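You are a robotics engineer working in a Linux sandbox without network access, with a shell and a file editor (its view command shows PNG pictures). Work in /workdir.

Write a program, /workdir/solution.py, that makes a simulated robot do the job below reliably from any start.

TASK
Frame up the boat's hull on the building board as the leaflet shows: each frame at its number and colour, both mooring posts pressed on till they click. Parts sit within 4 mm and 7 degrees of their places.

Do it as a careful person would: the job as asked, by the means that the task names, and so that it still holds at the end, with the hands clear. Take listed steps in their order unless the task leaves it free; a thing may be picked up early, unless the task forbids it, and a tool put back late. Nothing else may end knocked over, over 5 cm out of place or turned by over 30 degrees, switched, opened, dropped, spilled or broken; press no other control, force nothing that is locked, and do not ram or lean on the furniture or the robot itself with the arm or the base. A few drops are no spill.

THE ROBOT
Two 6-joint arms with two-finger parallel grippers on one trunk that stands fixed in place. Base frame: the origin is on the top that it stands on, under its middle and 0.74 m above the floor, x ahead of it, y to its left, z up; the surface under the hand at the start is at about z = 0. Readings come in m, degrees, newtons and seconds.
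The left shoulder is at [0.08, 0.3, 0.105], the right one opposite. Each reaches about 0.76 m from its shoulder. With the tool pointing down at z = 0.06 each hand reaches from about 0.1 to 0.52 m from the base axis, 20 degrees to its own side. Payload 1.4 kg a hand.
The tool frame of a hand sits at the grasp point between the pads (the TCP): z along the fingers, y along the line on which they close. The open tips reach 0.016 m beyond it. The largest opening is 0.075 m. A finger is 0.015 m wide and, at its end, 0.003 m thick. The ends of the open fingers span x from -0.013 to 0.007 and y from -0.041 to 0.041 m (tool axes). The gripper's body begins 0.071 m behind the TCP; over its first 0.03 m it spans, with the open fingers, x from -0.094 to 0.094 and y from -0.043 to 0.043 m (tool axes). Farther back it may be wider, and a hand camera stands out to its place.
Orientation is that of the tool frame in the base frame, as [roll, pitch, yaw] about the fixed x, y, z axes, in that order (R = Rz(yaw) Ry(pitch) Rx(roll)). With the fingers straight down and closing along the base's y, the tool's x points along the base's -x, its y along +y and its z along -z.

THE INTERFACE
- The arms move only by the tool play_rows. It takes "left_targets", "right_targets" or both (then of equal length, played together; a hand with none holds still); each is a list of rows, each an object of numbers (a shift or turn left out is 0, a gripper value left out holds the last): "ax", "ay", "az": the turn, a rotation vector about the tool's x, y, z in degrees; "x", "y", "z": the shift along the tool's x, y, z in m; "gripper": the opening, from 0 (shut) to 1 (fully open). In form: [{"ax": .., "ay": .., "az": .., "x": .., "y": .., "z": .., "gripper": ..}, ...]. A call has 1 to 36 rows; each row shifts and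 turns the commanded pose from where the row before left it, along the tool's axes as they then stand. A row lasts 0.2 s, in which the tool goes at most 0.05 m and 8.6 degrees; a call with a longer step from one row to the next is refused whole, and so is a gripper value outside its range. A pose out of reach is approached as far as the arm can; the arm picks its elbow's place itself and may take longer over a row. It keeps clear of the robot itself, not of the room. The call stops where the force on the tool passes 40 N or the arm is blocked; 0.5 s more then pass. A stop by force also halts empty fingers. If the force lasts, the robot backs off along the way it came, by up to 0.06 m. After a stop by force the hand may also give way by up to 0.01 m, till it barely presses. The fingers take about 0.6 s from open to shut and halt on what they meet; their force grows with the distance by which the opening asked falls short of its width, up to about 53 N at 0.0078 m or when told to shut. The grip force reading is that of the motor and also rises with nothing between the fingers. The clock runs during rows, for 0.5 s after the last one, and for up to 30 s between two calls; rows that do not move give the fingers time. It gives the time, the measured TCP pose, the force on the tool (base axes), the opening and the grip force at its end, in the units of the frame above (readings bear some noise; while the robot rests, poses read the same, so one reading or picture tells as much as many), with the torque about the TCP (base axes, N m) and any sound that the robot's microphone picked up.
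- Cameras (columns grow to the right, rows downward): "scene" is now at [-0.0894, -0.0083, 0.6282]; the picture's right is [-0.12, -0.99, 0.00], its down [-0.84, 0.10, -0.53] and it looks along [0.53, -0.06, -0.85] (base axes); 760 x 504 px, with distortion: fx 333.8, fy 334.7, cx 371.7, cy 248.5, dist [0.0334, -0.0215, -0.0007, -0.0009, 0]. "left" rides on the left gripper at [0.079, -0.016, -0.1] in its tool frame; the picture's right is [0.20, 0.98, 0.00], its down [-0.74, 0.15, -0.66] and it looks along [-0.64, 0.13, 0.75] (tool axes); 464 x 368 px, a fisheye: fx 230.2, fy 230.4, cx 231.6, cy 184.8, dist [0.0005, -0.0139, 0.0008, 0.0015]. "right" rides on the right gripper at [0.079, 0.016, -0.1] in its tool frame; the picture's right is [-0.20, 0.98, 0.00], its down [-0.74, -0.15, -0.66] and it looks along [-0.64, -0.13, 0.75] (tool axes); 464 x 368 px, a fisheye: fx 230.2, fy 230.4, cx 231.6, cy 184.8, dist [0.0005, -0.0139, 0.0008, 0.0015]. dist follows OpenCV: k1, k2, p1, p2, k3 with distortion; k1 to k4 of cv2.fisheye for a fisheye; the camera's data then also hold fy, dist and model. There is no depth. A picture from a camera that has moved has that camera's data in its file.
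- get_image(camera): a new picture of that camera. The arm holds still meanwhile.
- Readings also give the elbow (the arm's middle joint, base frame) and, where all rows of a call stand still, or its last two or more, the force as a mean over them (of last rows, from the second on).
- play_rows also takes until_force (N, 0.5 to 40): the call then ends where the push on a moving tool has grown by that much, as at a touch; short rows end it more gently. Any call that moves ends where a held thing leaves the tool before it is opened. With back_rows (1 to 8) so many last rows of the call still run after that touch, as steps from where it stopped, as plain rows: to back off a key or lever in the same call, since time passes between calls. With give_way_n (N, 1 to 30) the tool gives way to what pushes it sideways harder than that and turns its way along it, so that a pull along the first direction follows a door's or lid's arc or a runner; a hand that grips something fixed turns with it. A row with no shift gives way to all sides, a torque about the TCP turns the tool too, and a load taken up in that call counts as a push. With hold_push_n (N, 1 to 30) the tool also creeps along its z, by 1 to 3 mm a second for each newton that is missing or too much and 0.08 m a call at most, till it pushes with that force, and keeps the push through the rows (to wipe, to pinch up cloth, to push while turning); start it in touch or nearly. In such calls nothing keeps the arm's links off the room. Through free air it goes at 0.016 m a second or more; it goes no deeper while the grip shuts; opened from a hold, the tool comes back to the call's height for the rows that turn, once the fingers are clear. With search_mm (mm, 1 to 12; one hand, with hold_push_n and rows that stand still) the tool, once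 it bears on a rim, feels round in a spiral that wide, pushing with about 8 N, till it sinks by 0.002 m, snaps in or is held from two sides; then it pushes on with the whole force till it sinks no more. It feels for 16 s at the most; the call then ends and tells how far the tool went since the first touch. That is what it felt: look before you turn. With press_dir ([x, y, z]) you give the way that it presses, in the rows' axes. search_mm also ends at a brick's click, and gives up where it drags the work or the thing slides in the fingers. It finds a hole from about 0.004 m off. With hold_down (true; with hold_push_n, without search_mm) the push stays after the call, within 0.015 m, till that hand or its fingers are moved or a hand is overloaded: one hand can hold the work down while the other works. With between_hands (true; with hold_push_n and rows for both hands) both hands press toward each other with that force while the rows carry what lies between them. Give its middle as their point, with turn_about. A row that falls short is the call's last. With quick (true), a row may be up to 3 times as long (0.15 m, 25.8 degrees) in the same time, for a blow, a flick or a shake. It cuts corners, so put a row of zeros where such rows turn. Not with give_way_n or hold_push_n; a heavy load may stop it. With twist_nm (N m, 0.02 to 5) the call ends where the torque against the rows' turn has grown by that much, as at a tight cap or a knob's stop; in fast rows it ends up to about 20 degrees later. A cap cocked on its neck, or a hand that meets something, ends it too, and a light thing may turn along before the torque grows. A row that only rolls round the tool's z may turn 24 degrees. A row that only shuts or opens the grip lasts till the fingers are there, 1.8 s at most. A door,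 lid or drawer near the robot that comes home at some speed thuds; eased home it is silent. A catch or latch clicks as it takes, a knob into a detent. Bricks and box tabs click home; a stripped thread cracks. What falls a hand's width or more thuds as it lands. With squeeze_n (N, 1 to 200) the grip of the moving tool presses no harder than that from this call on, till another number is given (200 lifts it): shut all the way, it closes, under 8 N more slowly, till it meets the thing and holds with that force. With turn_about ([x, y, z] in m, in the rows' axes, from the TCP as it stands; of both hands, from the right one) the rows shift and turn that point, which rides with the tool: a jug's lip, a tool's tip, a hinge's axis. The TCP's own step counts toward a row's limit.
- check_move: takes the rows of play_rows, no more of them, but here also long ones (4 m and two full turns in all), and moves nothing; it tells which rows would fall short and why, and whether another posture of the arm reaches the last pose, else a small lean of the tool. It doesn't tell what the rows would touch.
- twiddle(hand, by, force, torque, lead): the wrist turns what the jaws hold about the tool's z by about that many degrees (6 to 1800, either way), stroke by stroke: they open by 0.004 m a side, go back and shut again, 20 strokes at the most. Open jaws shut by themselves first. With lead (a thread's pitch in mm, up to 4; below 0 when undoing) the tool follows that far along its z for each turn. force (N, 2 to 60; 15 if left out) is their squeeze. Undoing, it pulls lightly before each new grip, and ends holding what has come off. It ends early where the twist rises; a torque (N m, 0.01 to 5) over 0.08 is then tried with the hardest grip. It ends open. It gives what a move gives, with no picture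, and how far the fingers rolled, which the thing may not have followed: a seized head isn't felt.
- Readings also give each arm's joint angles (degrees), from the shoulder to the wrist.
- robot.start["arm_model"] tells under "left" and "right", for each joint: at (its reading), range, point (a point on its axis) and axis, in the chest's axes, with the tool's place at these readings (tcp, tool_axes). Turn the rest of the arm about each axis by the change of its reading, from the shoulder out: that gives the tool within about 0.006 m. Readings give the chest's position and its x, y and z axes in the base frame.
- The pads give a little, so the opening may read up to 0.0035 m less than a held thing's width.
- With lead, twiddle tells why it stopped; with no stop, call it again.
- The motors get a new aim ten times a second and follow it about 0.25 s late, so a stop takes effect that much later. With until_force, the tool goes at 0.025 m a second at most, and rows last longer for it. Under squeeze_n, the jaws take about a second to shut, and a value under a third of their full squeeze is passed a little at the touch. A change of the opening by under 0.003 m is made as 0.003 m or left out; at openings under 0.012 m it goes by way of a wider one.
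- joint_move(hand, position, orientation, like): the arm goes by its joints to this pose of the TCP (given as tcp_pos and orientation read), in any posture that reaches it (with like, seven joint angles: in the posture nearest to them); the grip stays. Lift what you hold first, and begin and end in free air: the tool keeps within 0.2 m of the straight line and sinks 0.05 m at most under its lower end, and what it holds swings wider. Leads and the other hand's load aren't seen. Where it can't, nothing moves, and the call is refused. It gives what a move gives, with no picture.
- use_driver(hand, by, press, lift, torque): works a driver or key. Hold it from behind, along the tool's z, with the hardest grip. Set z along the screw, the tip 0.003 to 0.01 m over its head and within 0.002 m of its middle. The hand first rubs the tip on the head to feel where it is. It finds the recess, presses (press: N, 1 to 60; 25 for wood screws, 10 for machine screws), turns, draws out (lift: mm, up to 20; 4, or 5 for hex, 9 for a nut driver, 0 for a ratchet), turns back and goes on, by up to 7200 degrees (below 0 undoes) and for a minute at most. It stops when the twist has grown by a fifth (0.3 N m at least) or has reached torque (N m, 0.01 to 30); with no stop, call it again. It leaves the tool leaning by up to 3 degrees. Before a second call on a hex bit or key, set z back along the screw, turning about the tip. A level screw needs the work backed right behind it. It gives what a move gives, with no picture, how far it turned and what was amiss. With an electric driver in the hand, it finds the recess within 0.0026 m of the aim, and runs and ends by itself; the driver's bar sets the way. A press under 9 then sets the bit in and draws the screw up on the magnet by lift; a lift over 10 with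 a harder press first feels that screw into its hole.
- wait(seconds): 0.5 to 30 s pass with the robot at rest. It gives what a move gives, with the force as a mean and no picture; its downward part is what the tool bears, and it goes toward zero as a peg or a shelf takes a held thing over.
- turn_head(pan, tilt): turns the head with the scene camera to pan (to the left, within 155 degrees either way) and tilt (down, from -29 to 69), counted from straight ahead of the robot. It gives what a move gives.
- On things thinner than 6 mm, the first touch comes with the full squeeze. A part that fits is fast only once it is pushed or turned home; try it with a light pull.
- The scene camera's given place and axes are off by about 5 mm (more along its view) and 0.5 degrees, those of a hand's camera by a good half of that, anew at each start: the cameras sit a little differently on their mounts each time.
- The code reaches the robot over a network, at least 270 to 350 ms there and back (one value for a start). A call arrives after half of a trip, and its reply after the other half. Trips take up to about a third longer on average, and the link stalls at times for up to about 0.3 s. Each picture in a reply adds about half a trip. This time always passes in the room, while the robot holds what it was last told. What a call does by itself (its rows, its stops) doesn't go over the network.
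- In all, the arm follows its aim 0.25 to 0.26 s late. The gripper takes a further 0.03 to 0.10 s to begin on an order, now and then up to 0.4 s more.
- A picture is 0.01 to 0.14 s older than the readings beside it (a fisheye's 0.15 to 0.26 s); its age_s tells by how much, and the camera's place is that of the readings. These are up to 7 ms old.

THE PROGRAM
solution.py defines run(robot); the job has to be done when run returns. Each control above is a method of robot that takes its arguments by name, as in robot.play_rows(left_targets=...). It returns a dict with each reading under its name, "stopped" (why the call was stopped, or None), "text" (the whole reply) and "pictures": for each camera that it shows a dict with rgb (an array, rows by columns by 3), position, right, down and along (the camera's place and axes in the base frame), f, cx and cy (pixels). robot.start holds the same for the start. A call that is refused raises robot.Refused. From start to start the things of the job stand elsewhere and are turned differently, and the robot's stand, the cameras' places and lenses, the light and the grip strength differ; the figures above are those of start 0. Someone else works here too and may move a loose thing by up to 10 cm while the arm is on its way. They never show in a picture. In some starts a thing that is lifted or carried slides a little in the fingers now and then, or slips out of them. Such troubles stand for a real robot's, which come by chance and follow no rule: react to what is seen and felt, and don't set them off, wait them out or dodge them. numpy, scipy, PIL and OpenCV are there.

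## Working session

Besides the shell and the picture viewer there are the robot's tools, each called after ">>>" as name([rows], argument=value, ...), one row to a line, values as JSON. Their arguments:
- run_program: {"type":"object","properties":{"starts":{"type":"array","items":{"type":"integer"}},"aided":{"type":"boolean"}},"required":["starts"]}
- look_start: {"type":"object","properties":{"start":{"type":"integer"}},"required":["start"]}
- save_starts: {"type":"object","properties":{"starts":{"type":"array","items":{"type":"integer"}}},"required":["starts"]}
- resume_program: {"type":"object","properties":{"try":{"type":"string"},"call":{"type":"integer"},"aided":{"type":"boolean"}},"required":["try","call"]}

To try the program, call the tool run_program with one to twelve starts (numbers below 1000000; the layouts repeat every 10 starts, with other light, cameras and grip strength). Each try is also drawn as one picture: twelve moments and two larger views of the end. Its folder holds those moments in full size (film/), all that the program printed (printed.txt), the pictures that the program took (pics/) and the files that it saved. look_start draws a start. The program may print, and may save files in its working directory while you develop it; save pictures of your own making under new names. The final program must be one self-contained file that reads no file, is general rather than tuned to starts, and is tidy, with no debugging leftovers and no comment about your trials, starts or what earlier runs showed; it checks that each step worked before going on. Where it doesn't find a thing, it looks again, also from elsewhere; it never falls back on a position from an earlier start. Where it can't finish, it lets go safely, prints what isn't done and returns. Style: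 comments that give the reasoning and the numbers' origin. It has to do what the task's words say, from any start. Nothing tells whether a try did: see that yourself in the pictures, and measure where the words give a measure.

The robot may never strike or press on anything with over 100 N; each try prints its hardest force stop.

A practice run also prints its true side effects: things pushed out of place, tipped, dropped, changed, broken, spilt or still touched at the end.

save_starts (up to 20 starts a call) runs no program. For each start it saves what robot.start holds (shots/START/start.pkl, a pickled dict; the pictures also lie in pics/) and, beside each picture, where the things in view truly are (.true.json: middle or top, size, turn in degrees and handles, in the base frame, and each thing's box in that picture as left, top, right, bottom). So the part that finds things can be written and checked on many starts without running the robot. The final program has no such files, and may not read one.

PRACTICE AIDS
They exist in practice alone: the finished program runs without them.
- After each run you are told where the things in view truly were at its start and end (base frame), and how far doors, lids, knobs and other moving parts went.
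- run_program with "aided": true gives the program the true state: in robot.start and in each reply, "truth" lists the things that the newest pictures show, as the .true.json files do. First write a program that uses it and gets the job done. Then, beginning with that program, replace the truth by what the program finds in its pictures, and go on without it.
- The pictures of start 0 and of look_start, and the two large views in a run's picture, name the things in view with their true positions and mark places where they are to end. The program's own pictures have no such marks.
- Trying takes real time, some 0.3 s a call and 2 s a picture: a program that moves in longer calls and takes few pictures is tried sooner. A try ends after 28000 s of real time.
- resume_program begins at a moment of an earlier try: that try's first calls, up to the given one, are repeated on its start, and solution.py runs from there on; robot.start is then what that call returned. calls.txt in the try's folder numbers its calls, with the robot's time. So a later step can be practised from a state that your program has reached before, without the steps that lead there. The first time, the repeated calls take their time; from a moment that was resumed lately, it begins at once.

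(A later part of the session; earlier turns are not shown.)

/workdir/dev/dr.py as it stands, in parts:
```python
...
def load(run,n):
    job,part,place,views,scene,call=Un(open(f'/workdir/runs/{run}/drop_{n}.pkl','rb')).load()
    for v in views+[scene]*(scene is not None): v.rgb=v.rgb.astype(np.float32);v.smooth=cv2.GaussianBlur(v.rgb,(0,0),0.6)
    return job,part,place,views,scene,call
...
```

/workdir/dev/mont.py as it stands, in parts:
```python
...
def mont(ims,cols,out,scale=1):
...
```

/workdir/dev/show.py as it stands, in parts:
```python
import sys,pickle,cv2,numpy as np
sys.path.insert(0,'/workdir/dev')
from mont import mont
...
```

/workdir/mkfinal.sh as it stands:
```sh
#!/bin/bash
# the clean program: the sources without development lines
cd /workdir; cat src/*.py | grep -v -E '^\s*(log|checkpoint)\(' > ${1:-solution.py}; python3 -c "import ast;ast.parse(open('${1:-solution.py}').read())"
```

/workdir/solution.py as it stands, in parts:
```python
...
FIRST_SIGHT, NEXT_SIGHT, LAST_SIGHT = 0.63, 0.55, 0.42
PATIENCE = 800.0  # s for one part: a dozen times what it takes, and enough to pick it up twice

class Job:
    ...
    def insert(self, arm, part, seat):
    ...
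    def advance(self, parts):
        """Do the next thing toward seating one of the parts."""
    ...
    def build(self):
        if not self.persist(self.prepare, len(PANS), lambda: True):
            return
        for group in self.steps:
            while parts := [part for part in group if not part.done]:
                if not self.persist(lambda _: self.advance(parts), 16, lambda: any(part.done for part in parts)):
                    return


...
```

View /workdir/tmp/a.png

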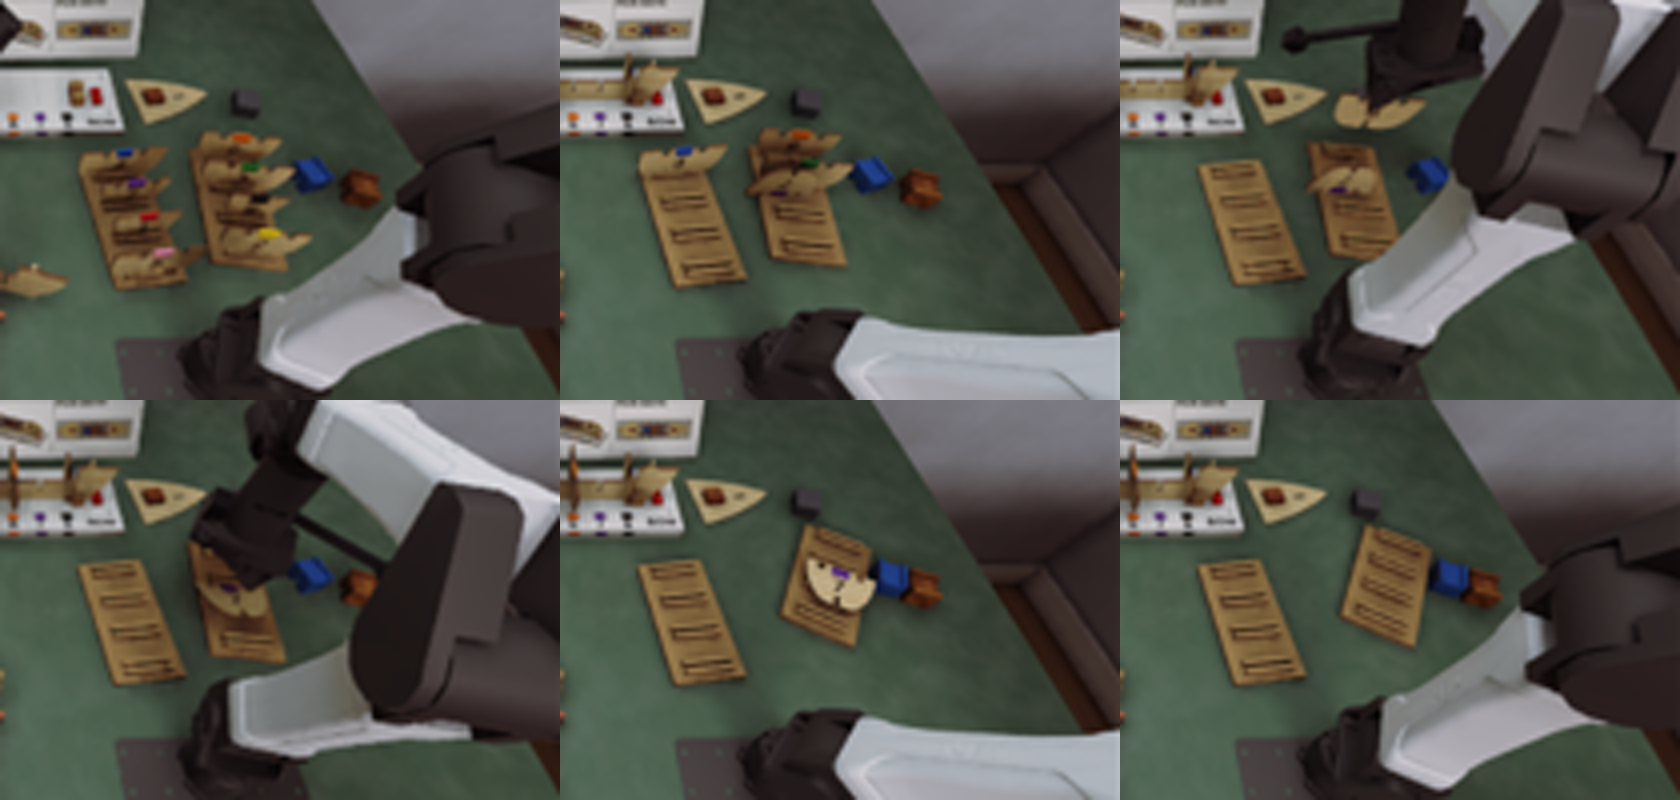

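```bash
cd /workdir && python3 - <<'E'
import sys;sys.path.insert(0,'/workdir/dev');from ed import *
sub(I,"PATIENCE = 800.0  # s for one part: a dozen times what it takes, and enough to pick it up twice",
"# Seconds and moves for one part.  It takes a minute and one or two moves, but a fallen one may first have to be worked free.\nPATIENCE, MOST_MOVES = 1100.0, 30")
sub(I,"self.advance(parts), 16, lambda","self.advance(parts), MOST_MOVES, lambda")
E
./mkfinal.sh && python3 -c "import solution" && awk 'length>131' solution.py; cp solution.py tmp/final_043.py; diff tmp/final_041.py solution.py; grep -n -i -E 'log\(|checkpoint|open\(|truth|pickle|debug' solution.py
```

```text
1558c1558,1559
< PATIENCE = 800.0  # s for one part: a dozen times what it takes, and enough to pick it up twice
---
> # Seconds and moves for one part.  It takes a minute and one or two moves, but a fallen one may first have to be worked free.
> PATIENCE, MOST_MOVES = 1100.0, 30
2242c2243
<                 if not self.persist(lambda _: self.advance(parts), 16, lambda: any(part.done for part in parts)):
---
>                 if not self.persist(lambda _: self.advance(parts), MOST_MOVES, lambda: any(part.done for part in parts)):
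85:PAINT_LOG = np.log(np.array(list(PAINTS.values())) + 10.0)
321:    seen = np.log(one + 10) - np.log(other + 10)
651:        logs = np.log(view.smooth + 10)
823:            self.layers.append((depth, np.log((search.maps[own] + 0.1) / (explained + 0.1))))
```

>>> run_program(starts=[20016,21127,22238,23343,24450,25561,26672,27785])

```text
start 20016: the program ran to its end; ended at 1050 s after 529 calls; force stops 0; side effects: none; picture: runs/043_start20016/film.png
truly, at the start (base frame, m): plywood keel middle [0.187, 0.049, 0.049], turned -106.0 degrees; hull frame middle [0.169, -0.256, 0.04], turned -84.0 degrees; hull frame middle [0.215, -0.251, 0.04], turned -84.0 degrees; hull frame middle [0.261, -0.246, 0.04], turned -84.0 degrees; hull frame middle [0.307, -0.242, 0.04], turned -84.0 degrees; hull frame middle [0.193, -0.386, 0.04], turned -97.0 degrees; hull frame middle [0.239, -0.391, 0.04], turned -97.0 degrees; hull frame middle [0.285, -0.397, 0.04], turned -97.0 degrees; hull frame middle [0.33, -0.402, 0.04], turned -97.0 degrees; motor bed middle [0.28, -0.564, 0.016], turned -111.0 degrees; servo bed middle [0.303, -0.506, 0.016], turned -77.0 degrees; ballast saddle middle [0.431, -0.466, 0.012], turned -107.0 degrees; deck stringer middle [0.112, 0.074, 0.023], turned -106.0 degrees; deck stringer middle [0.149, 0.058, 0.023], turned -106.0 degrees; pointed foredeck middle [0.452, -0.361, 0.008], turned -82.0 degrees; rounded afterdeck middle [0.365, 0.261, 0.008], turned -93.0 degrees
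truly, at the end (base frame, m): plywood keel middle [0.439, -0.059, 0.059], turned -90.0 degrees; hull frame middle [0.439, -0.071, 0.054], turned 0.0 degrees; hull frame middle [0.439, 0.09, 0.054], turned 0.0 degrees; hull frame middle [0.439, -0.151, 0.054], turned -179.0 degrees; hull frame middle [0.439, -0.031, 0.054], turned 180.0 degrees; hull frame middle [0.439, 0.049, 0.054], turned 0.0 degrees; hull frame middle [0.439, -0.19, 0.054], turned -2.0 degrees; hull frame middle [0.439, 0.009, 0.054], turned 0.0 degrees; hull frame middle [0.439, -0.11, 0.054], turned 0.0 degrees; motor bed middle [0.439, -0.051, 0.062], turned 90.0 degrees; servo bed middle [0.439, -0.011, 0.061], turned 90.0 degrees; ballast saddle middle [0.439, -0.09, 0.058], turned 90.0 degrees; deck stringer middle [0.415, -0.05, 0.079], turned -90.0 degrees; deck stringer middle [0.463, -0.052, 0.079], turned -90.0 degrees; pointed foredeck middle [0.439, -0.204, 0.092], turned -91.0 degrees; rounded afterdeck middle [0.44, 0.094, 0.092], turned -88.0 degrees
The hull is framed up and both posts have clicked.

start 21127: the program ran to its end; ended at 1539 s after 462 calls; force stops 0; side effects: none; picture: runs/043_start21127/film.png
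truly, at the start (base frame, m): plywood keel middle [0.289, 0.205, 0.049], turned -100.0 degrees; hull frame middle [0.166, -0.201, 0.04], turned -120.0 degrees; hull frame middle [0.206, -0.224, 0.04], turned -120.0 degrees; hull frame middle [0.246, -0.246, 0.04], turned -120.0 degrees; hull frame middle [0.286, -0.269, 0.04], turned -120.0 degrees; hull frame middle [0.158, -0.41, 0.04], turned -87.0 degrees; hull frame middle [0.204, -0.408, 0.04], turned -87.0 degrees; hull frame middle [0.25, -0.406, 0.04], turned -87.0 degrees; hull frame middle [0.296, -0.404, 0.04], turned -87.0 degrees; motor bed middle [0.146, -0.493, 0.016], turned -82.0 degrees; servo bed middle [0.305, -0.516, 0.016], turned -118.0 degrees; ballast saddle middle [0.44, -0.47, 0.012], turned -101.0 degrees; deck stringer middle [0.212, 0.222, 0.023], turned -100.0 degrees; deck stringer middle [0.25, 0.209, 0.023], turned -100.0 degrees; pointed foredeck middle [0.413, -0.365, 0.008], turned -85.0 degrees; rounded afterdeck middle [0.463, 0.271, 0.008], turned -55.0 degrees
truly, at the end (base frame, m): plywood keel middle [0.439, -0.059, 0.059], turned -90.0 degrees; hull frame middle [0.439, -0.07, 0.054], turned 0.0 degrees; hull frame middle [0.439, 0.09, 0.054], turned 0.0 degrees; hull frame middle [0.439, -0.15, 0.054], turned 180.0 degrees; hull frame middle [0.439, -0.031, 0.054], turned 179.0 degrees; hull frame middle [0.259, -0.397, 0.023], turned -88.0 degrees; hull frame middle [0.439, -0.191, 0.054], turned 0.0 degrees; hull frame middle [0.439, 0.01, 0.054], turned 0.0 degrees; hull frame middle [0.439, -0.111, 0.054], turned 0.0 degrees; motor bed middle [0.146, -0.493, 0.016], turned -82.0 degrees; servo bed middle [0.305, -0.516, 0.016], turned -118.0 degrees; ballast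 saddle middle [0.44, -0.47, 0.012], turned -101.0 degrees; deck stringer middle [0.213, 0.222, 0.023], turned -100.0 degrees; deck stringer middle [0.251, 0.209, 0.023], turned -100.0 degrees; pointed foredeck middle [0.413, -0.365, 0.008], turned -85.0 degrees; rounded afterdeck middle [0.463, 0.271, 0.008], turned -55.0 degrees
Trouble: the frame 2 slipped out of the fingers.
Trouble: the fingers did not close on the frame 3 as they should.
Trouble: the frame 2 is not where it was seen.
Not done: frame 2, servo bed, motor bed, ballast saddle, first stringer, second stringer, afterdeck, foredeck, first post, second post

start 22238: the program ran to its end; ended at 1475 s after 694 calls; force stops 0; side effects: none; picture: runs/043_start22238/film.png
truly, at the start (base frame, m): plywood keel middle [0.297, 0.38, 0.049], turned -81.0 degrees; hull frame middle [0.135, 0.046, 0.04], turned -77.0 degrees; hull frame middle [0.18, 0.056, 0.04], turned -77.0 degrees; hull frame middle [0.224, 0.066, 0.04], turned -77.0 degrees; hull frame middle [0.269, 0.076, 0.04], turned -77.0 degrees; hull frame middle [0.217, -0.182, 0.04], turned -83.0 degrees; hull frame middle [0.263, -0.177, 0.04], turned -83.0 degrees; hull frame middle [0.309, -0.171, 0.04], turned -83.0 degrees; hull frame middle [0.354, -0.166, 0.04], turned -83.0 degrees; motor bed middle [0.212, -0.296, 0.016], turned -102.0 degrees; servo bed middle [0.344, -0.289, 0.016], turned -96.0 degrees; ballast saddle middle [0.426, -0.304, 0.012], turned -62.0 degrees; deck stringer middle [0.219, 0.371, 0.023], turned -81.0 degrees; deck stringer middle [0.259, 0.371, 0.023], turned -81.0 degrees; pointed foredeck middle [0.561, -0.172, 0.008], turned -70.0 degrees; rounded afterdeck middle [0.427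, 0.464, 0.008], turned -101.0 degrees
truly, at the end (base frame, m): plywood keel middle [0.439, 0.141, 0.059], turned -90.0 degrees; hull frame middle [0.439, 0.13, 0.054], turned 0.0 degrees; hull frame middle [0.439, 0.289, 0.054], turned 0.0 degrees; hull frame middle [0.439, 0.05, 0.054], turned 0.0 degrees; hull frame middle [0.439, 0.169, 0.054], turned 0.0 degrees; hull frame middle [0.439, 0.249, 0.054], turned 0.0 degrees; hull frame middle [0.439, 0.009, 0.054], turned -1.0 degrees; hull frame middle [0.439, 0.209, 0.054], turned 0.0 degrees; hull frame middle [0.439, 0.089, 0.054], turned 0.0 degrees; motor bed middle [0.439, 0.149, 0.062], turned 90.0 degrees; servo bed middle [0.439, 0.188, 0.061], turned -90.0 degrees; ballast saddle middle [0.439, 0.108, 0.058], turned -90.0 degrees; deck stringer middle [0.463, 0.148, 0.079], turned -90.0 degrees; deck stringer middle [0.415, 0.149, 0.079], turned -90.0 degrees; pointed foredeck middle [0.439, -0.004, 0.092], turned -90.0 degrees; rounded afterdeck middle [0.439, 0.294, 0.092], turned -89.0 degrees
Trouble: the keel slipped out of the fingers.
Trouble: the frame 3 slipped out of the fingers.
Trouble: the servo bed slipped out of the fingers.
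The hull is framed up and both posts have clicked.

start 23343: the program ran to its end; ended at 2087 s after 962 calls; force stops 0; side effects: none; picture: runs/043_start23343/film.png
truly, at the start (base frame, m): plywood keel middle [0.339, 0.197, 0.049], turned -89.0 degrees; hull frame middle [0.235, -0.214, 0.04], turned -84.0 degrees; hull frame middle [0.281, -0.209, 0.04], turned -84.0 degrees; hull frame middle [0.327, -0.204, 0.04], turned -84.0 degrees; hull frame middle [0.373, -0.2, 0.04], turned -84.0 degrees; hull frame middle [0.206, -0.336, 0.04], turned -98.0 degrees; hull frame middle [0.252, -0.342, 0.04], turned -98.0 degrees; hull frame middle [0.297, -0.349, 0.04], turned -98.0 degrees; hull frame middle [0.343, -0.355, 0.04], turned -98.0 degrees; motor bed middle [0.355, -0.493, 0.016], turned -119.0 degrees; servo bed middle [0.44, -0.413, 0.016], turned -89.0 degrees; ballast saddle middle [0.435, -0.476, 0.012], turned -124.0 degrees; deck stringer middle [0.259, 0.2, 0.023], turned -89.0 degrees; deck stringer middle [0.3, 0.194, 0.023], turned -89.0 degrees; pointed foredeck middle [0.578, -0.338, 0.008], turned -122.0 degrees; rounded afterdeck middle [0.519, 0.304, 0.008], turned -74.0 degrees
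truly, at the end (base frame, m): plywood keel middle [0.489, -0.008, 0.059], turned -90.0 degrees; hull frame middle [0.489, -0.02, 0.054], turned 180.0 degrees; hull frame middle [0.488, 0.141, 0.054], turned 1.0 degrees; hull frame middle [0.489, -0.099, 0.054], turned 178.0 degrees; hull frame middle [0.489, 0.021, 0.054], turned 179.0 degrees; hull frame middle [0.489, 0.1, 0.054], turned -1.0 degrees; hull frame middle [0.489, -0.139, 0.054], turned 0.0 degrees; hull frame middle [0.489, 0.061, 0.054], turned -2.0 degrees; hull frame middle [0.489, -0.059, 0.054], turned 0.0 degrees; motor bed middle [0.489, 0.001, 0.062], turned 90.0 degrees; servo bed middle [0.489, 0.04, 0.062], turned 90.0 degrees; ballast saddle middle [0.489, -0.039, 0.058], turned -90.0 degrees; deck stringer middle [0.513, 0.002, 0.079], turned -90.0 degrees; deck stringer middle [0.462, 0.017, 0.087], turned -89.0 degrees; pointed foredeck middle [0.21, -0.054, 0.008], turned -135.0 degrees; rounded afterdeck middle [0.519, 0.304, 0.008], turned -74.0 degrees
Trouble: the ballast saddle is not where it was seen.
Trouble: the foredeck does not sit right.
Trouble: the foredeck does not go in.
Trouble: the foredeck does not go in.
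Trouble: the foredeck does not go in.
Trouble: the foredeck does not go in.
Not done: afterdeck, foredeck, first post, second post

start 24450: the program ran to its end; ended at 1099 s after 542 calls; force stops 0; side effects: none; picture: runs/043_start24450/film.png
truly, at the start (base frame, m): plywood keel middle [0.206, 0.085, 0.049], turned -108.0 degrees; hull frame middle [0.181, -0.198, 0.04], turned -116.0 degrees; hull frame middle [0.223, -0.218, 0.04], turned -116.0 degrees; hull frame middle [0.264, -0.238, 0.04], turned -116.0 degrees; hull frame middle [0.306, -0.258, 0.04], turned -116.0 degrees; hull frame middle [0.216, -0.42, 0.04], turned -83.0 degrees; hull frame middle [0.261, -0.414, 0.04], turned -83.0 degrees; hull frame middle [0.307, -0.408, 0.04], turned -83.0 degrees; hull frame middle [0.353, -0.402, 0.04], turned -83.0 degrees; motor bed middle [0.267, -0.535, 0.016], turned -71.0 degrees; servo bed middle [0.419, -0.482, 0.016], turned -74.0 degrees; ballast saddle middle [0.434, -0.553, 0.012], turned -116.0 degrees; deck stringer middle [0.132, 0.113, 0.023], turned -108.0 degrees; deck stringer middle [0.168, 0.095, 0.023], turned -108.0 degrees; pointed foredeck middle [0.55, -0.379, 0.008], turned -99.0 degrees; rounded afterdeck middle [0.341, 0.298, 0.008], turned -83.0 degrees
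truly, at the end (base frame, m): plywood keel middle [0.439, -0.058, 0.059], turned -90.0 degrees; hull frame middle [0.439, -0.07, 0.054], turned 0.0 degrees; hull frame middle [0.439, 0.09, 0.054], turned -4.0 degrees; hull frame middle [0.439, -0.15, 0.054], turned -179.0 degrees; hull frame middle [0.439, -0.03, 0.054], turned 180.0 degrees; hull frame middle [0.439, 0.05, 0.054], turned 0.0 degrees; hull frame middle [0.439, -0.19, 0.054], turned -2.0 degrees; hull frame middle [0.439, 0.01, 0.054], turned 0.0 degrees; hull frame middle [0.439, -0.11, 0.054], turned 0.0 degrees; motor bed middle [0.439, -0.05, 0.062], turned 90.0 degrees; servo bed middle [0.439, -0.009, 0.061], turned 90.0 degrees; ballast saddle middle [0.439, -0.09, 0.058], turned 90.0 degrees; deck stringer middle [0.463, -0.051, 0.079], turned -90.0 degrees; deck stringer middle [0.415, -0.049, 0.079], turned -90.0 degrees; pointed foredeck middle [0.439, -0.203, 0.092], turned -91.0 degrees; rounded afterdeck middle [0.439, 0.095, 0.092], turned -89.0 degrees
The hull is framed up and both posts have clicked.

start 25561: the program ran to its end; ended at 1296 s after 659 calls; force stops 0; side effects: none; picture: runs/043_start25561/film.png
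truly, at the start (base frame, m): plywood keel middle [0.351, 0.214, 0.049], turned -77.0 degrees; hull frame middle [0.219, -0.191, 0.04], turned -84.0 degrees; hull frame middle [0.265, -0.186, 0.04], turned -84.0 degrees; hull frame middle [0.311, -0.181, 0.04], turned -84.0 degrees; hull frame middle [0.356, -0.177, 0.04], turned -84.0 degrees; hull frame middle [0.298, -0.351, 0.04], turned -75.0 degrees; hull frame middle [0.343, -0.339, 0.04], turned -75.0 degrees; hull frame middle [0.387, -0.327, 0.04], turned -75.0 degrees; hull frame middle [0.432, -0.315, 0.04], turned -75.0 degrees; motor bed middle [0.233, -0.48, 0.016], turned -94.0 degrees; servo bed middle [0.397, -0.485, 0.016], turned -124.0 degrees; ballast saddle middle [0.47, -0.463, 0.012], turned -94.0 degrees; deck stringer middle [0.273, 0.199, 0.023], turned -77.0 degrees; deck stringer middle [0.313, 0.203, 0.023], turned -77.0 degrees; pointed foredeck middle [0.547, -0.333, 0.008], turned -106.0 degrees; rounded afterdeck middle [0.606, 0.319, 0.008], turned -115.0 degrees
truly, at the end (base frame, m): plywood keel middle [0.489, -0.008, 0.059], turned -90.0 degrees; hull frame middle [0.489, -0.02, 0.054], turned 180.0 degrees; hull frame middle [0.489, 0.141, 0.054], turned 0.0 degrees; hull frame middle [0.489, -0.099, 0.054], turned -180.0 degrees; hull frame middle [0.489, 0.02, 0.054], turned 180.0 degrees; hull frame middle [0.489, 0.101, 0.054], turned 0.0 degrees; hull frame middle [0.489, -0.14, 0.054], turned -1.0 degrees; hull frame middle [0.489, 0.06, 0.054], turned 0.0 degrees; hull frame middle [0.489, -0.059, 0.054], turned 0.0 degrees; motor bed middle [0.489, 0.001, 0.062], turned 90.0 degrees; servo bed middle [0.489, 0.041, 0.061], turned -90.0 degrees; ballast saddle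 middle [0.489, -0.041, 0.058], turned 90.0 degrees; deck stringer middle [0.513, -0.001, 0.079], turned -90.0 degrees; deck stringer middle [0.465, 0.0, 0.079], turned -90.0 degrees; pointed foredeck middle [0.489, -0.153, 0.092], turned -91.0 degrees; rounded afterdeck middle [0.489, 0.145, 0.092], turned -90.0 degrees
The hull is framed up and both posts have clicked.

start 26672: the program ran to its end; ended at 1176 s after 587 calls; force stops 0; side effects: none; picture: runs/043_start26672/film.png
truly, at the start (base frame, m): plywood keel middle [0.356, 0.266, 0.049], turned -100.0 degrees; hull frame middle [0.239, -0.227, 0.04], turned -76.0 degrees; hull frame middle [0.284, -0.217, 0.04], turned -76.0 degrees; hull frame middle [0.328, -0.206, 0.04], turned -76.0 degrees; hull frame middle [0.373, -0.195, 0.04], turned -76.0 degrees; hull frame middle [0.258, -0.358, 0.04], turned -84.0 degrees; hull frame middle [0.304, -0.353, 0.04], turned -84.0 degrees; hull frame middle [0.35, -0.348, 0.04], turned -84.0 degrees; hull frame middle [0.396, -0.343, 0.04], turned -84.0 degrees; motor bed middle [0.27, -0.457, 0.016], turned -94.0 degrees; servo bed middle [0.375, -0.444, 0.016], turned -54.0 degrees; ballast saddle middle [0.449, -0.504, 0.012], turned -119.0 degrees; deck stringer middle [0.279, 0.283, 0.023], turned -100.0 degrees; deck stringer middle [0.318, 0.27, 0.023], turned -100.0 degrees; pointed foredeck middle [0.582, -0.337, 0.008], turned -85.0 degrees; rounded afterdeck middle [0.518, 0.318, 0.008], turned -54.0 degrees
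truly, at the end (base frame, m): plywood keel middle [0.489, -0.009, 0.059], turned -90.0 degrees; hull frame middle [0.489, -0.021, 0.054], turned 0.0 degrees; hull frame middle [0.489, 0.14, 0.054], turned 0.0 degrees; hull frame middle [0.489, -0.101, 0.054], turned -179.0 degrees; hull frame middle [0.489, 0.019, 0.054], turned 180.0 degrees; hull frame middle [0.489, 0.1, 0.054], turned 0.0 degrees; hull frame middle [0.489, -0.141, 0.054], turned 0.0 degrees; hull frame middle [0.489, 0.06, 0.054], turned 0.0 degrees; hull frame middle [0.489, -0.061, 0.054], turned 0.0 degrees; motor bed middle [0.489, -0.001, 0.062], turned 90.0 degrees; servo bed middle [0.489, 0.041, 0.061], turned 90.0 degrees; ballast saddle middle [0.489, -0.04, 0.058], turned -90.0 degrees; deck stringer middle [0.513, -0.002, 0.079], turned -90.0 degrees; deck stringer middle [0.465, -0.001, 0.079], turned -90.0 degrees; pointed foredeck middle [0.489, -0.154, 0.092], turned -91.0 degrees; rounded afterdeck middle [0.489, 0.144, 0.092], turned -89.0 degrees
Trouble: the afterdeck is not where it was seen.
The hull is framed up and both posts have clicked.

start 27785: the program ran to its end; ended at 1366 s after 695 calls; force stops 0; side effects: none; picture: runs/043_start27785/film.png
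truly, at the start (base frame, m): plywood keel middle [0.275, 0.215, 0.049], turned -72.0 degrees; hull frame middle [0.173, -0.203, 0.04], turned -83.0 degrees; hull frame middle [0.219, -0.197, 0.04], turned -83.0 degrees; hull frame middle [0.264, -0.191, 0.04], turned -83.0 degrees; hull frame middle [0.31, -0.186, 0.04], turned -83.0 degrees; hull frame middle [0.287, -0.351, 0.04], turned -90.0 degrees; hull frame middle [0.333, -0.351, 0.04], turned -90.0 degrees; hull frame middle [0.379, -0.351, 0.04], turned -90.0 degrees; hull frame middle [0.425, -0.351, 0.04], turned -90.0 degrees; motor bed middle [0.304, -0.443, 0.016], turned -64.0 degrees; servo bed middle [0.428, -0.478, 0.016], turned -88.0 degrees; ballast saddle middle [0.53, -0.437, 0.012], turned -76.0 degrees; deck stringer middle [0.199, 0.193, 0.023], turned -72.0 degrees; deck stringer middle [0.239, 0.2, 0.023], turned -72.0 degrees; pointed foredeck middle [0.613, -0.337, 0.008], turned -82.0 degrees; rounded afterdeck middle [0.586, 0.319, 0.008], turned -99.0 degrees
truly, at the end (base frame, m): plywood keel middle [0.489, -0.009, 0.059], turned -90.0 degrees; hull frame middle [0.489, -0.021, 0.054], turned 180.0 degrees; hull frame middle [0.489, 0.14, 0.054], turned 0.0 degrees; hull frame middle [0.489, -0.1, 0.054], turned -179.0 degrees; hull frame middle [0.489, 0.019, 0.054], turned 180.0 degrees; hull frame middle [0.489, 0.1, 0.054], turned 0.0 degrees; hull frame middle [0.489, -0.141, 0.054], turned -2.0 degrees; hull frame middle [0.489, 0.059, 0.054], turned -1.0 degrees; hull frame middle [0.489, -0.06, 0.054], turned 0.0 degrees; motor bed middle [0.489, -0.001, 0.062], turned 90.0 degrees; servo bed middle [0.489, 0.039, 0.061], turned -90.0 degrees; ballast saddle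 middle [0.489, -0.042, 0.058], turned 90.0 degrees; deck stringer middle [0.513, -0.002, 0.079], turned -90.0 degrees; deck stringer middle [0.465, -0.001, 0.079], turned -90.0 degrees; pointed foredeck middle [0.489, -0.154, 0.092], turned -90.0 degrees; rounded afterdeck middle [0.489, 0.145, 0.092], turned -89.0 degrees
Trouble: the servo bed is not where it was seen.
The hull is framed up and both posts have clicked.
```

```bash
cd /workdir; python3 - <<'E'
import sys,glob,cv2,json,numpy as np
sys.path.insert(0,'dev');from mont import mont
key=lambda p:int(p.split('/')[-1].split('_')[0])
ps=sorted(glob.glob('runs/043_start23343/pics/*.png'),key=key)
sc=[key(p) for p in ps if 'scene' in p];print(sc)
pos=lambda p:np.array(json.load(open(p[:-4]+'.json'))['position'])
k=max(i for i,p in enumerate(ps) if 'left' in p and key(p)<700)
print([key(p) for p in ps[k-3:k+22]])
sel=ps[k-3:k+20]+[sorted(glob.glob('runs/043_start21127/pics/*right.png'),key=key)[-1]]
ims=[cv2.imread(p)[:260] for p in sel]
for im,p in zip(ims,sel):cv2.putText(im,str(key(p)),(5,25),0,0.8,(0,255,255),2)
mont(ims,4,'tmp/a.png',1)
ims=[]
for s in (20016,22238,24450,25561,26672,27785,21127,23343):
    ims.append(cv2.imread(sorted(glob.glob(f'runs/043_start{s}/film/*.png'))[-1])[90:330,150:560])
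mont(ims,4,'tmp/b.png',1.2)
E
```

```text
[0, 6, 378]
[513, 515, 517, 524, 528, 530, 532, 537, 539, 541, 545, 547, 549, 552, 554, 556, 559, 561, 563, 567, 569, 571, 574, 576, 578]
```

View /workdir/tmp/a.png

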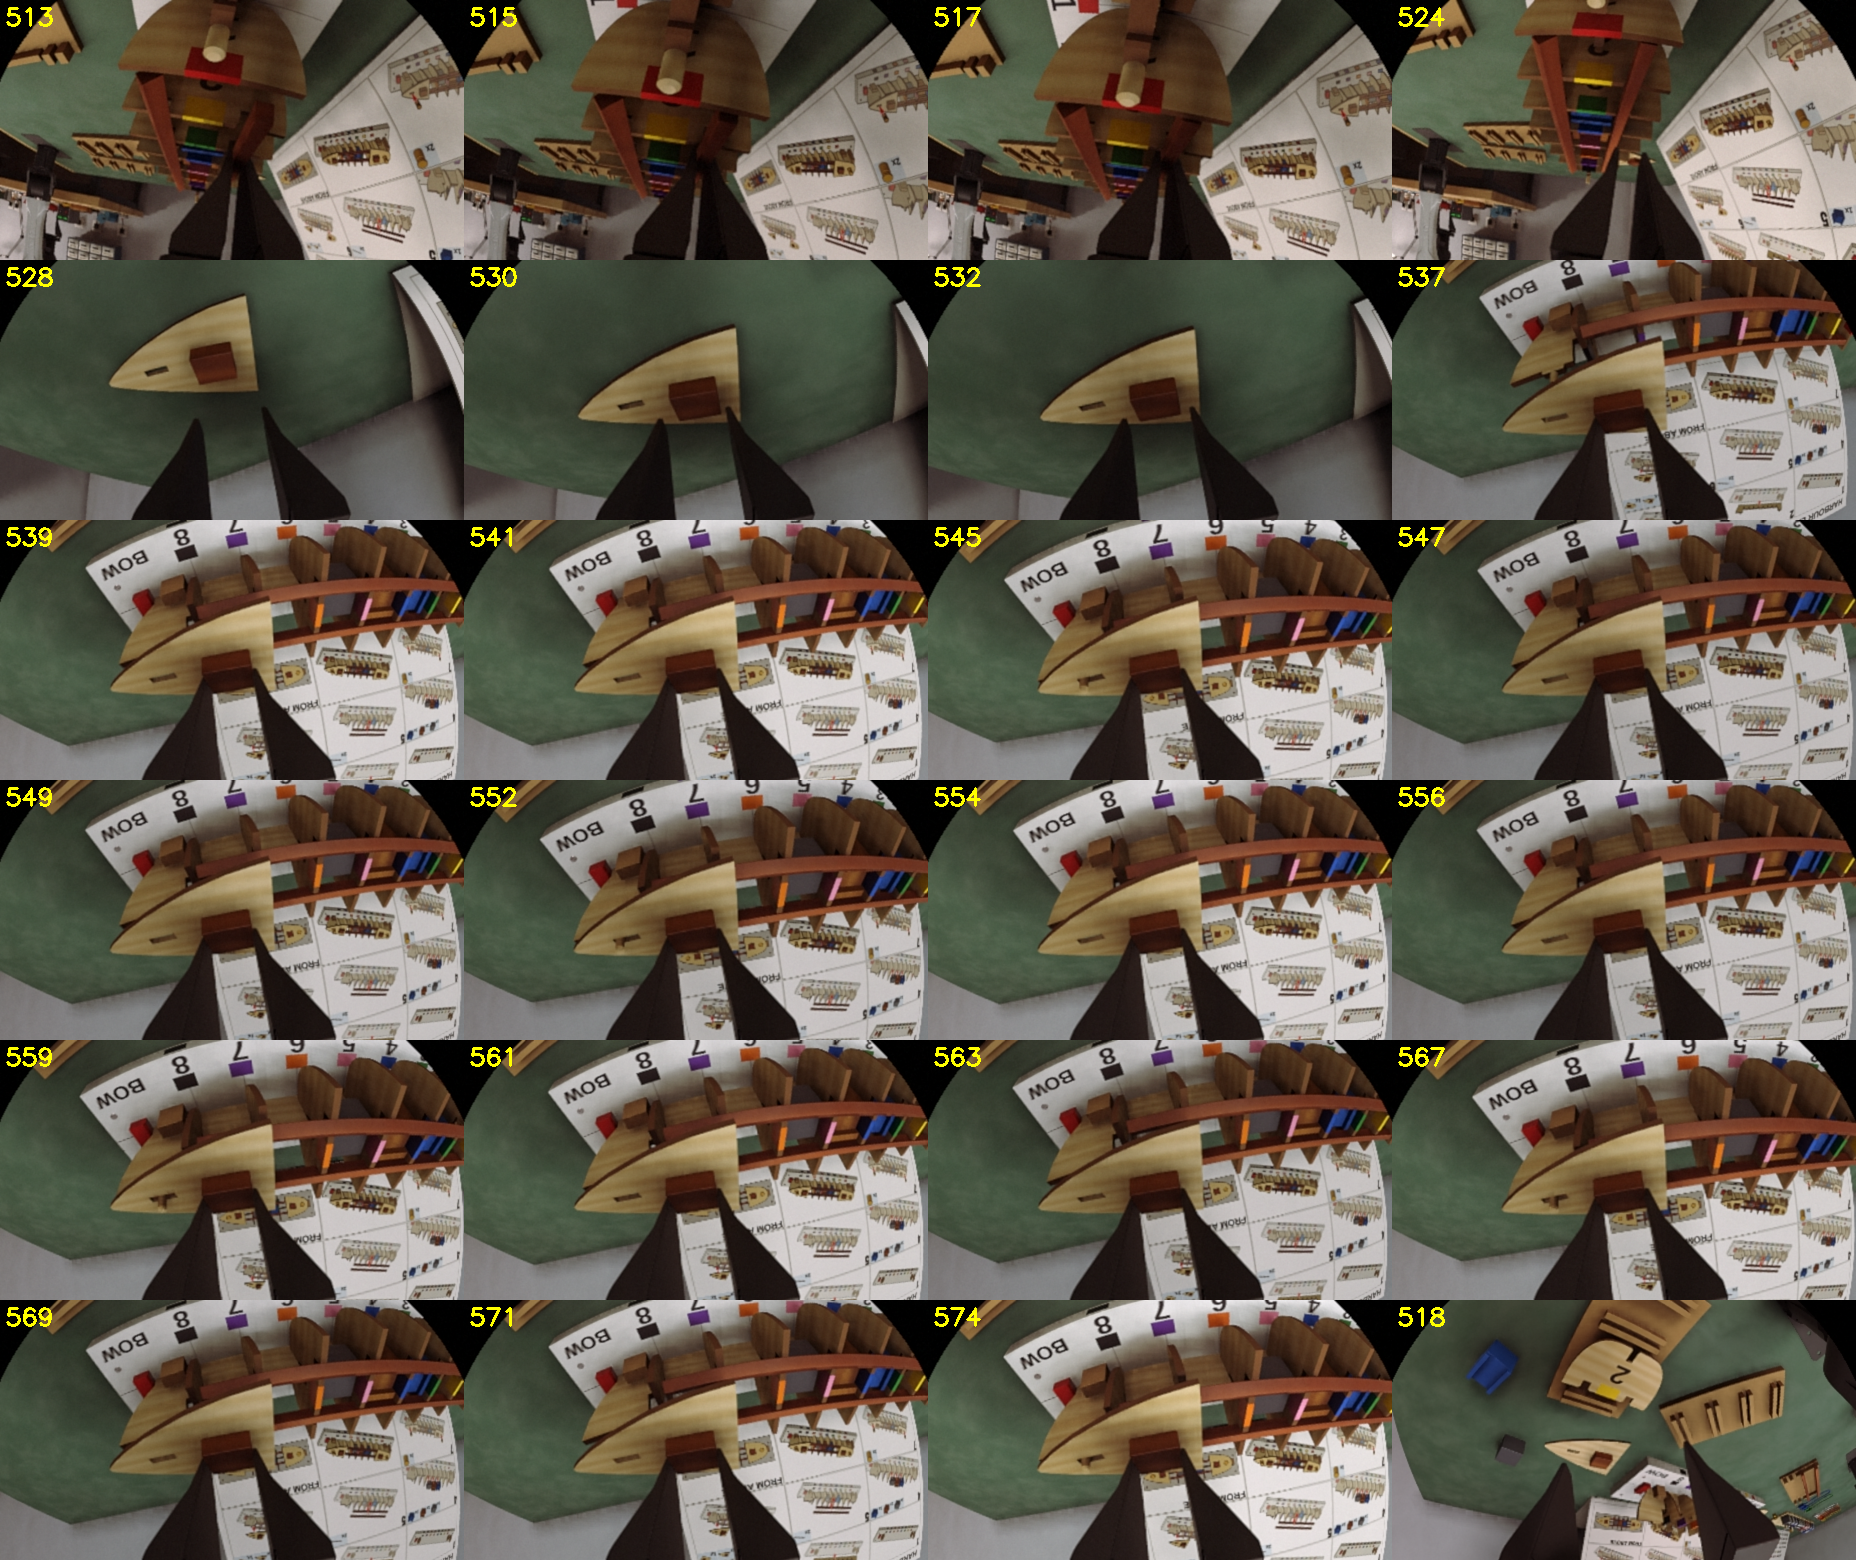

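View /workdir/tmp/b.png

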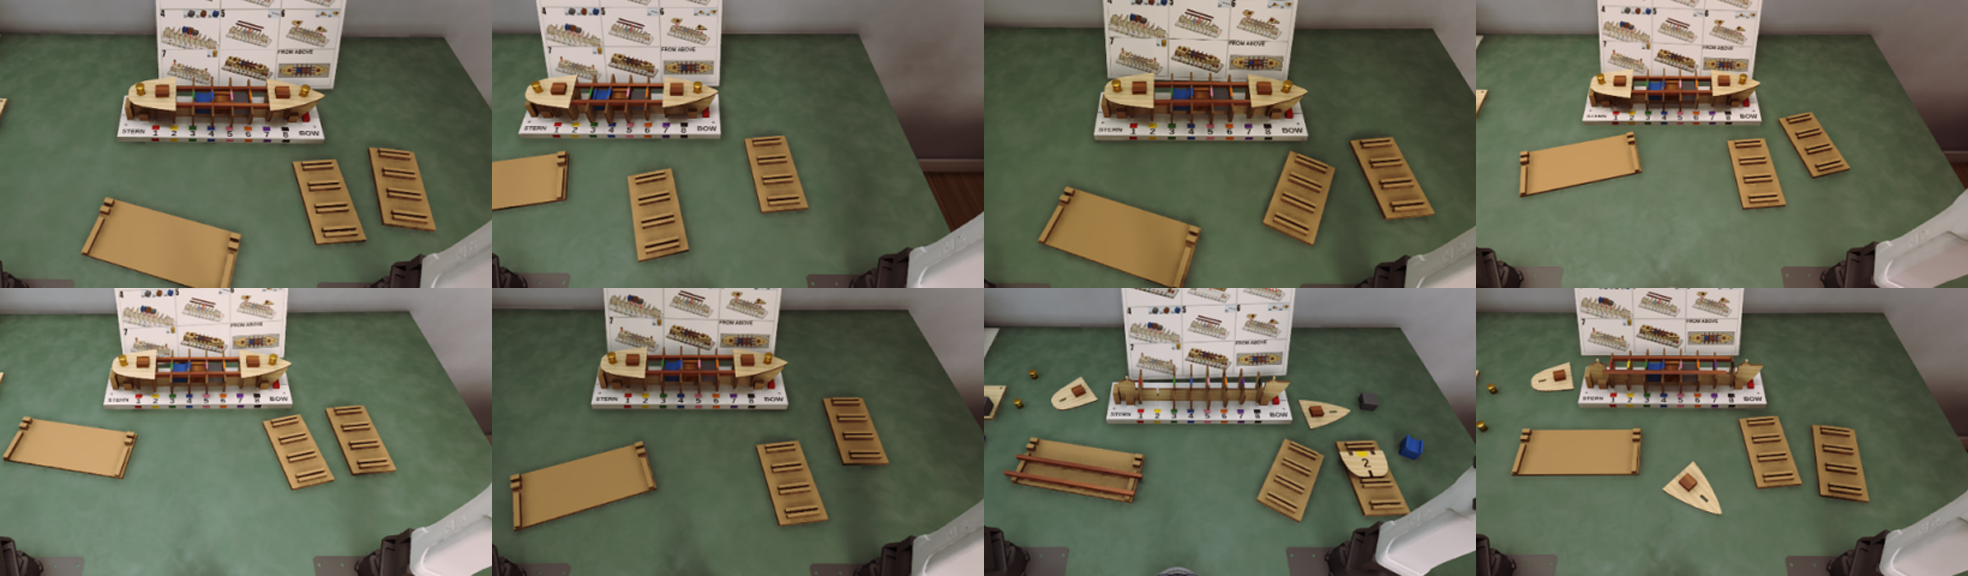

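```bash
cd /workdir; cmp solution.py tmp/final_043.py && echo same; wc -l solution.py
```

```text
same
2252 solution.py
```

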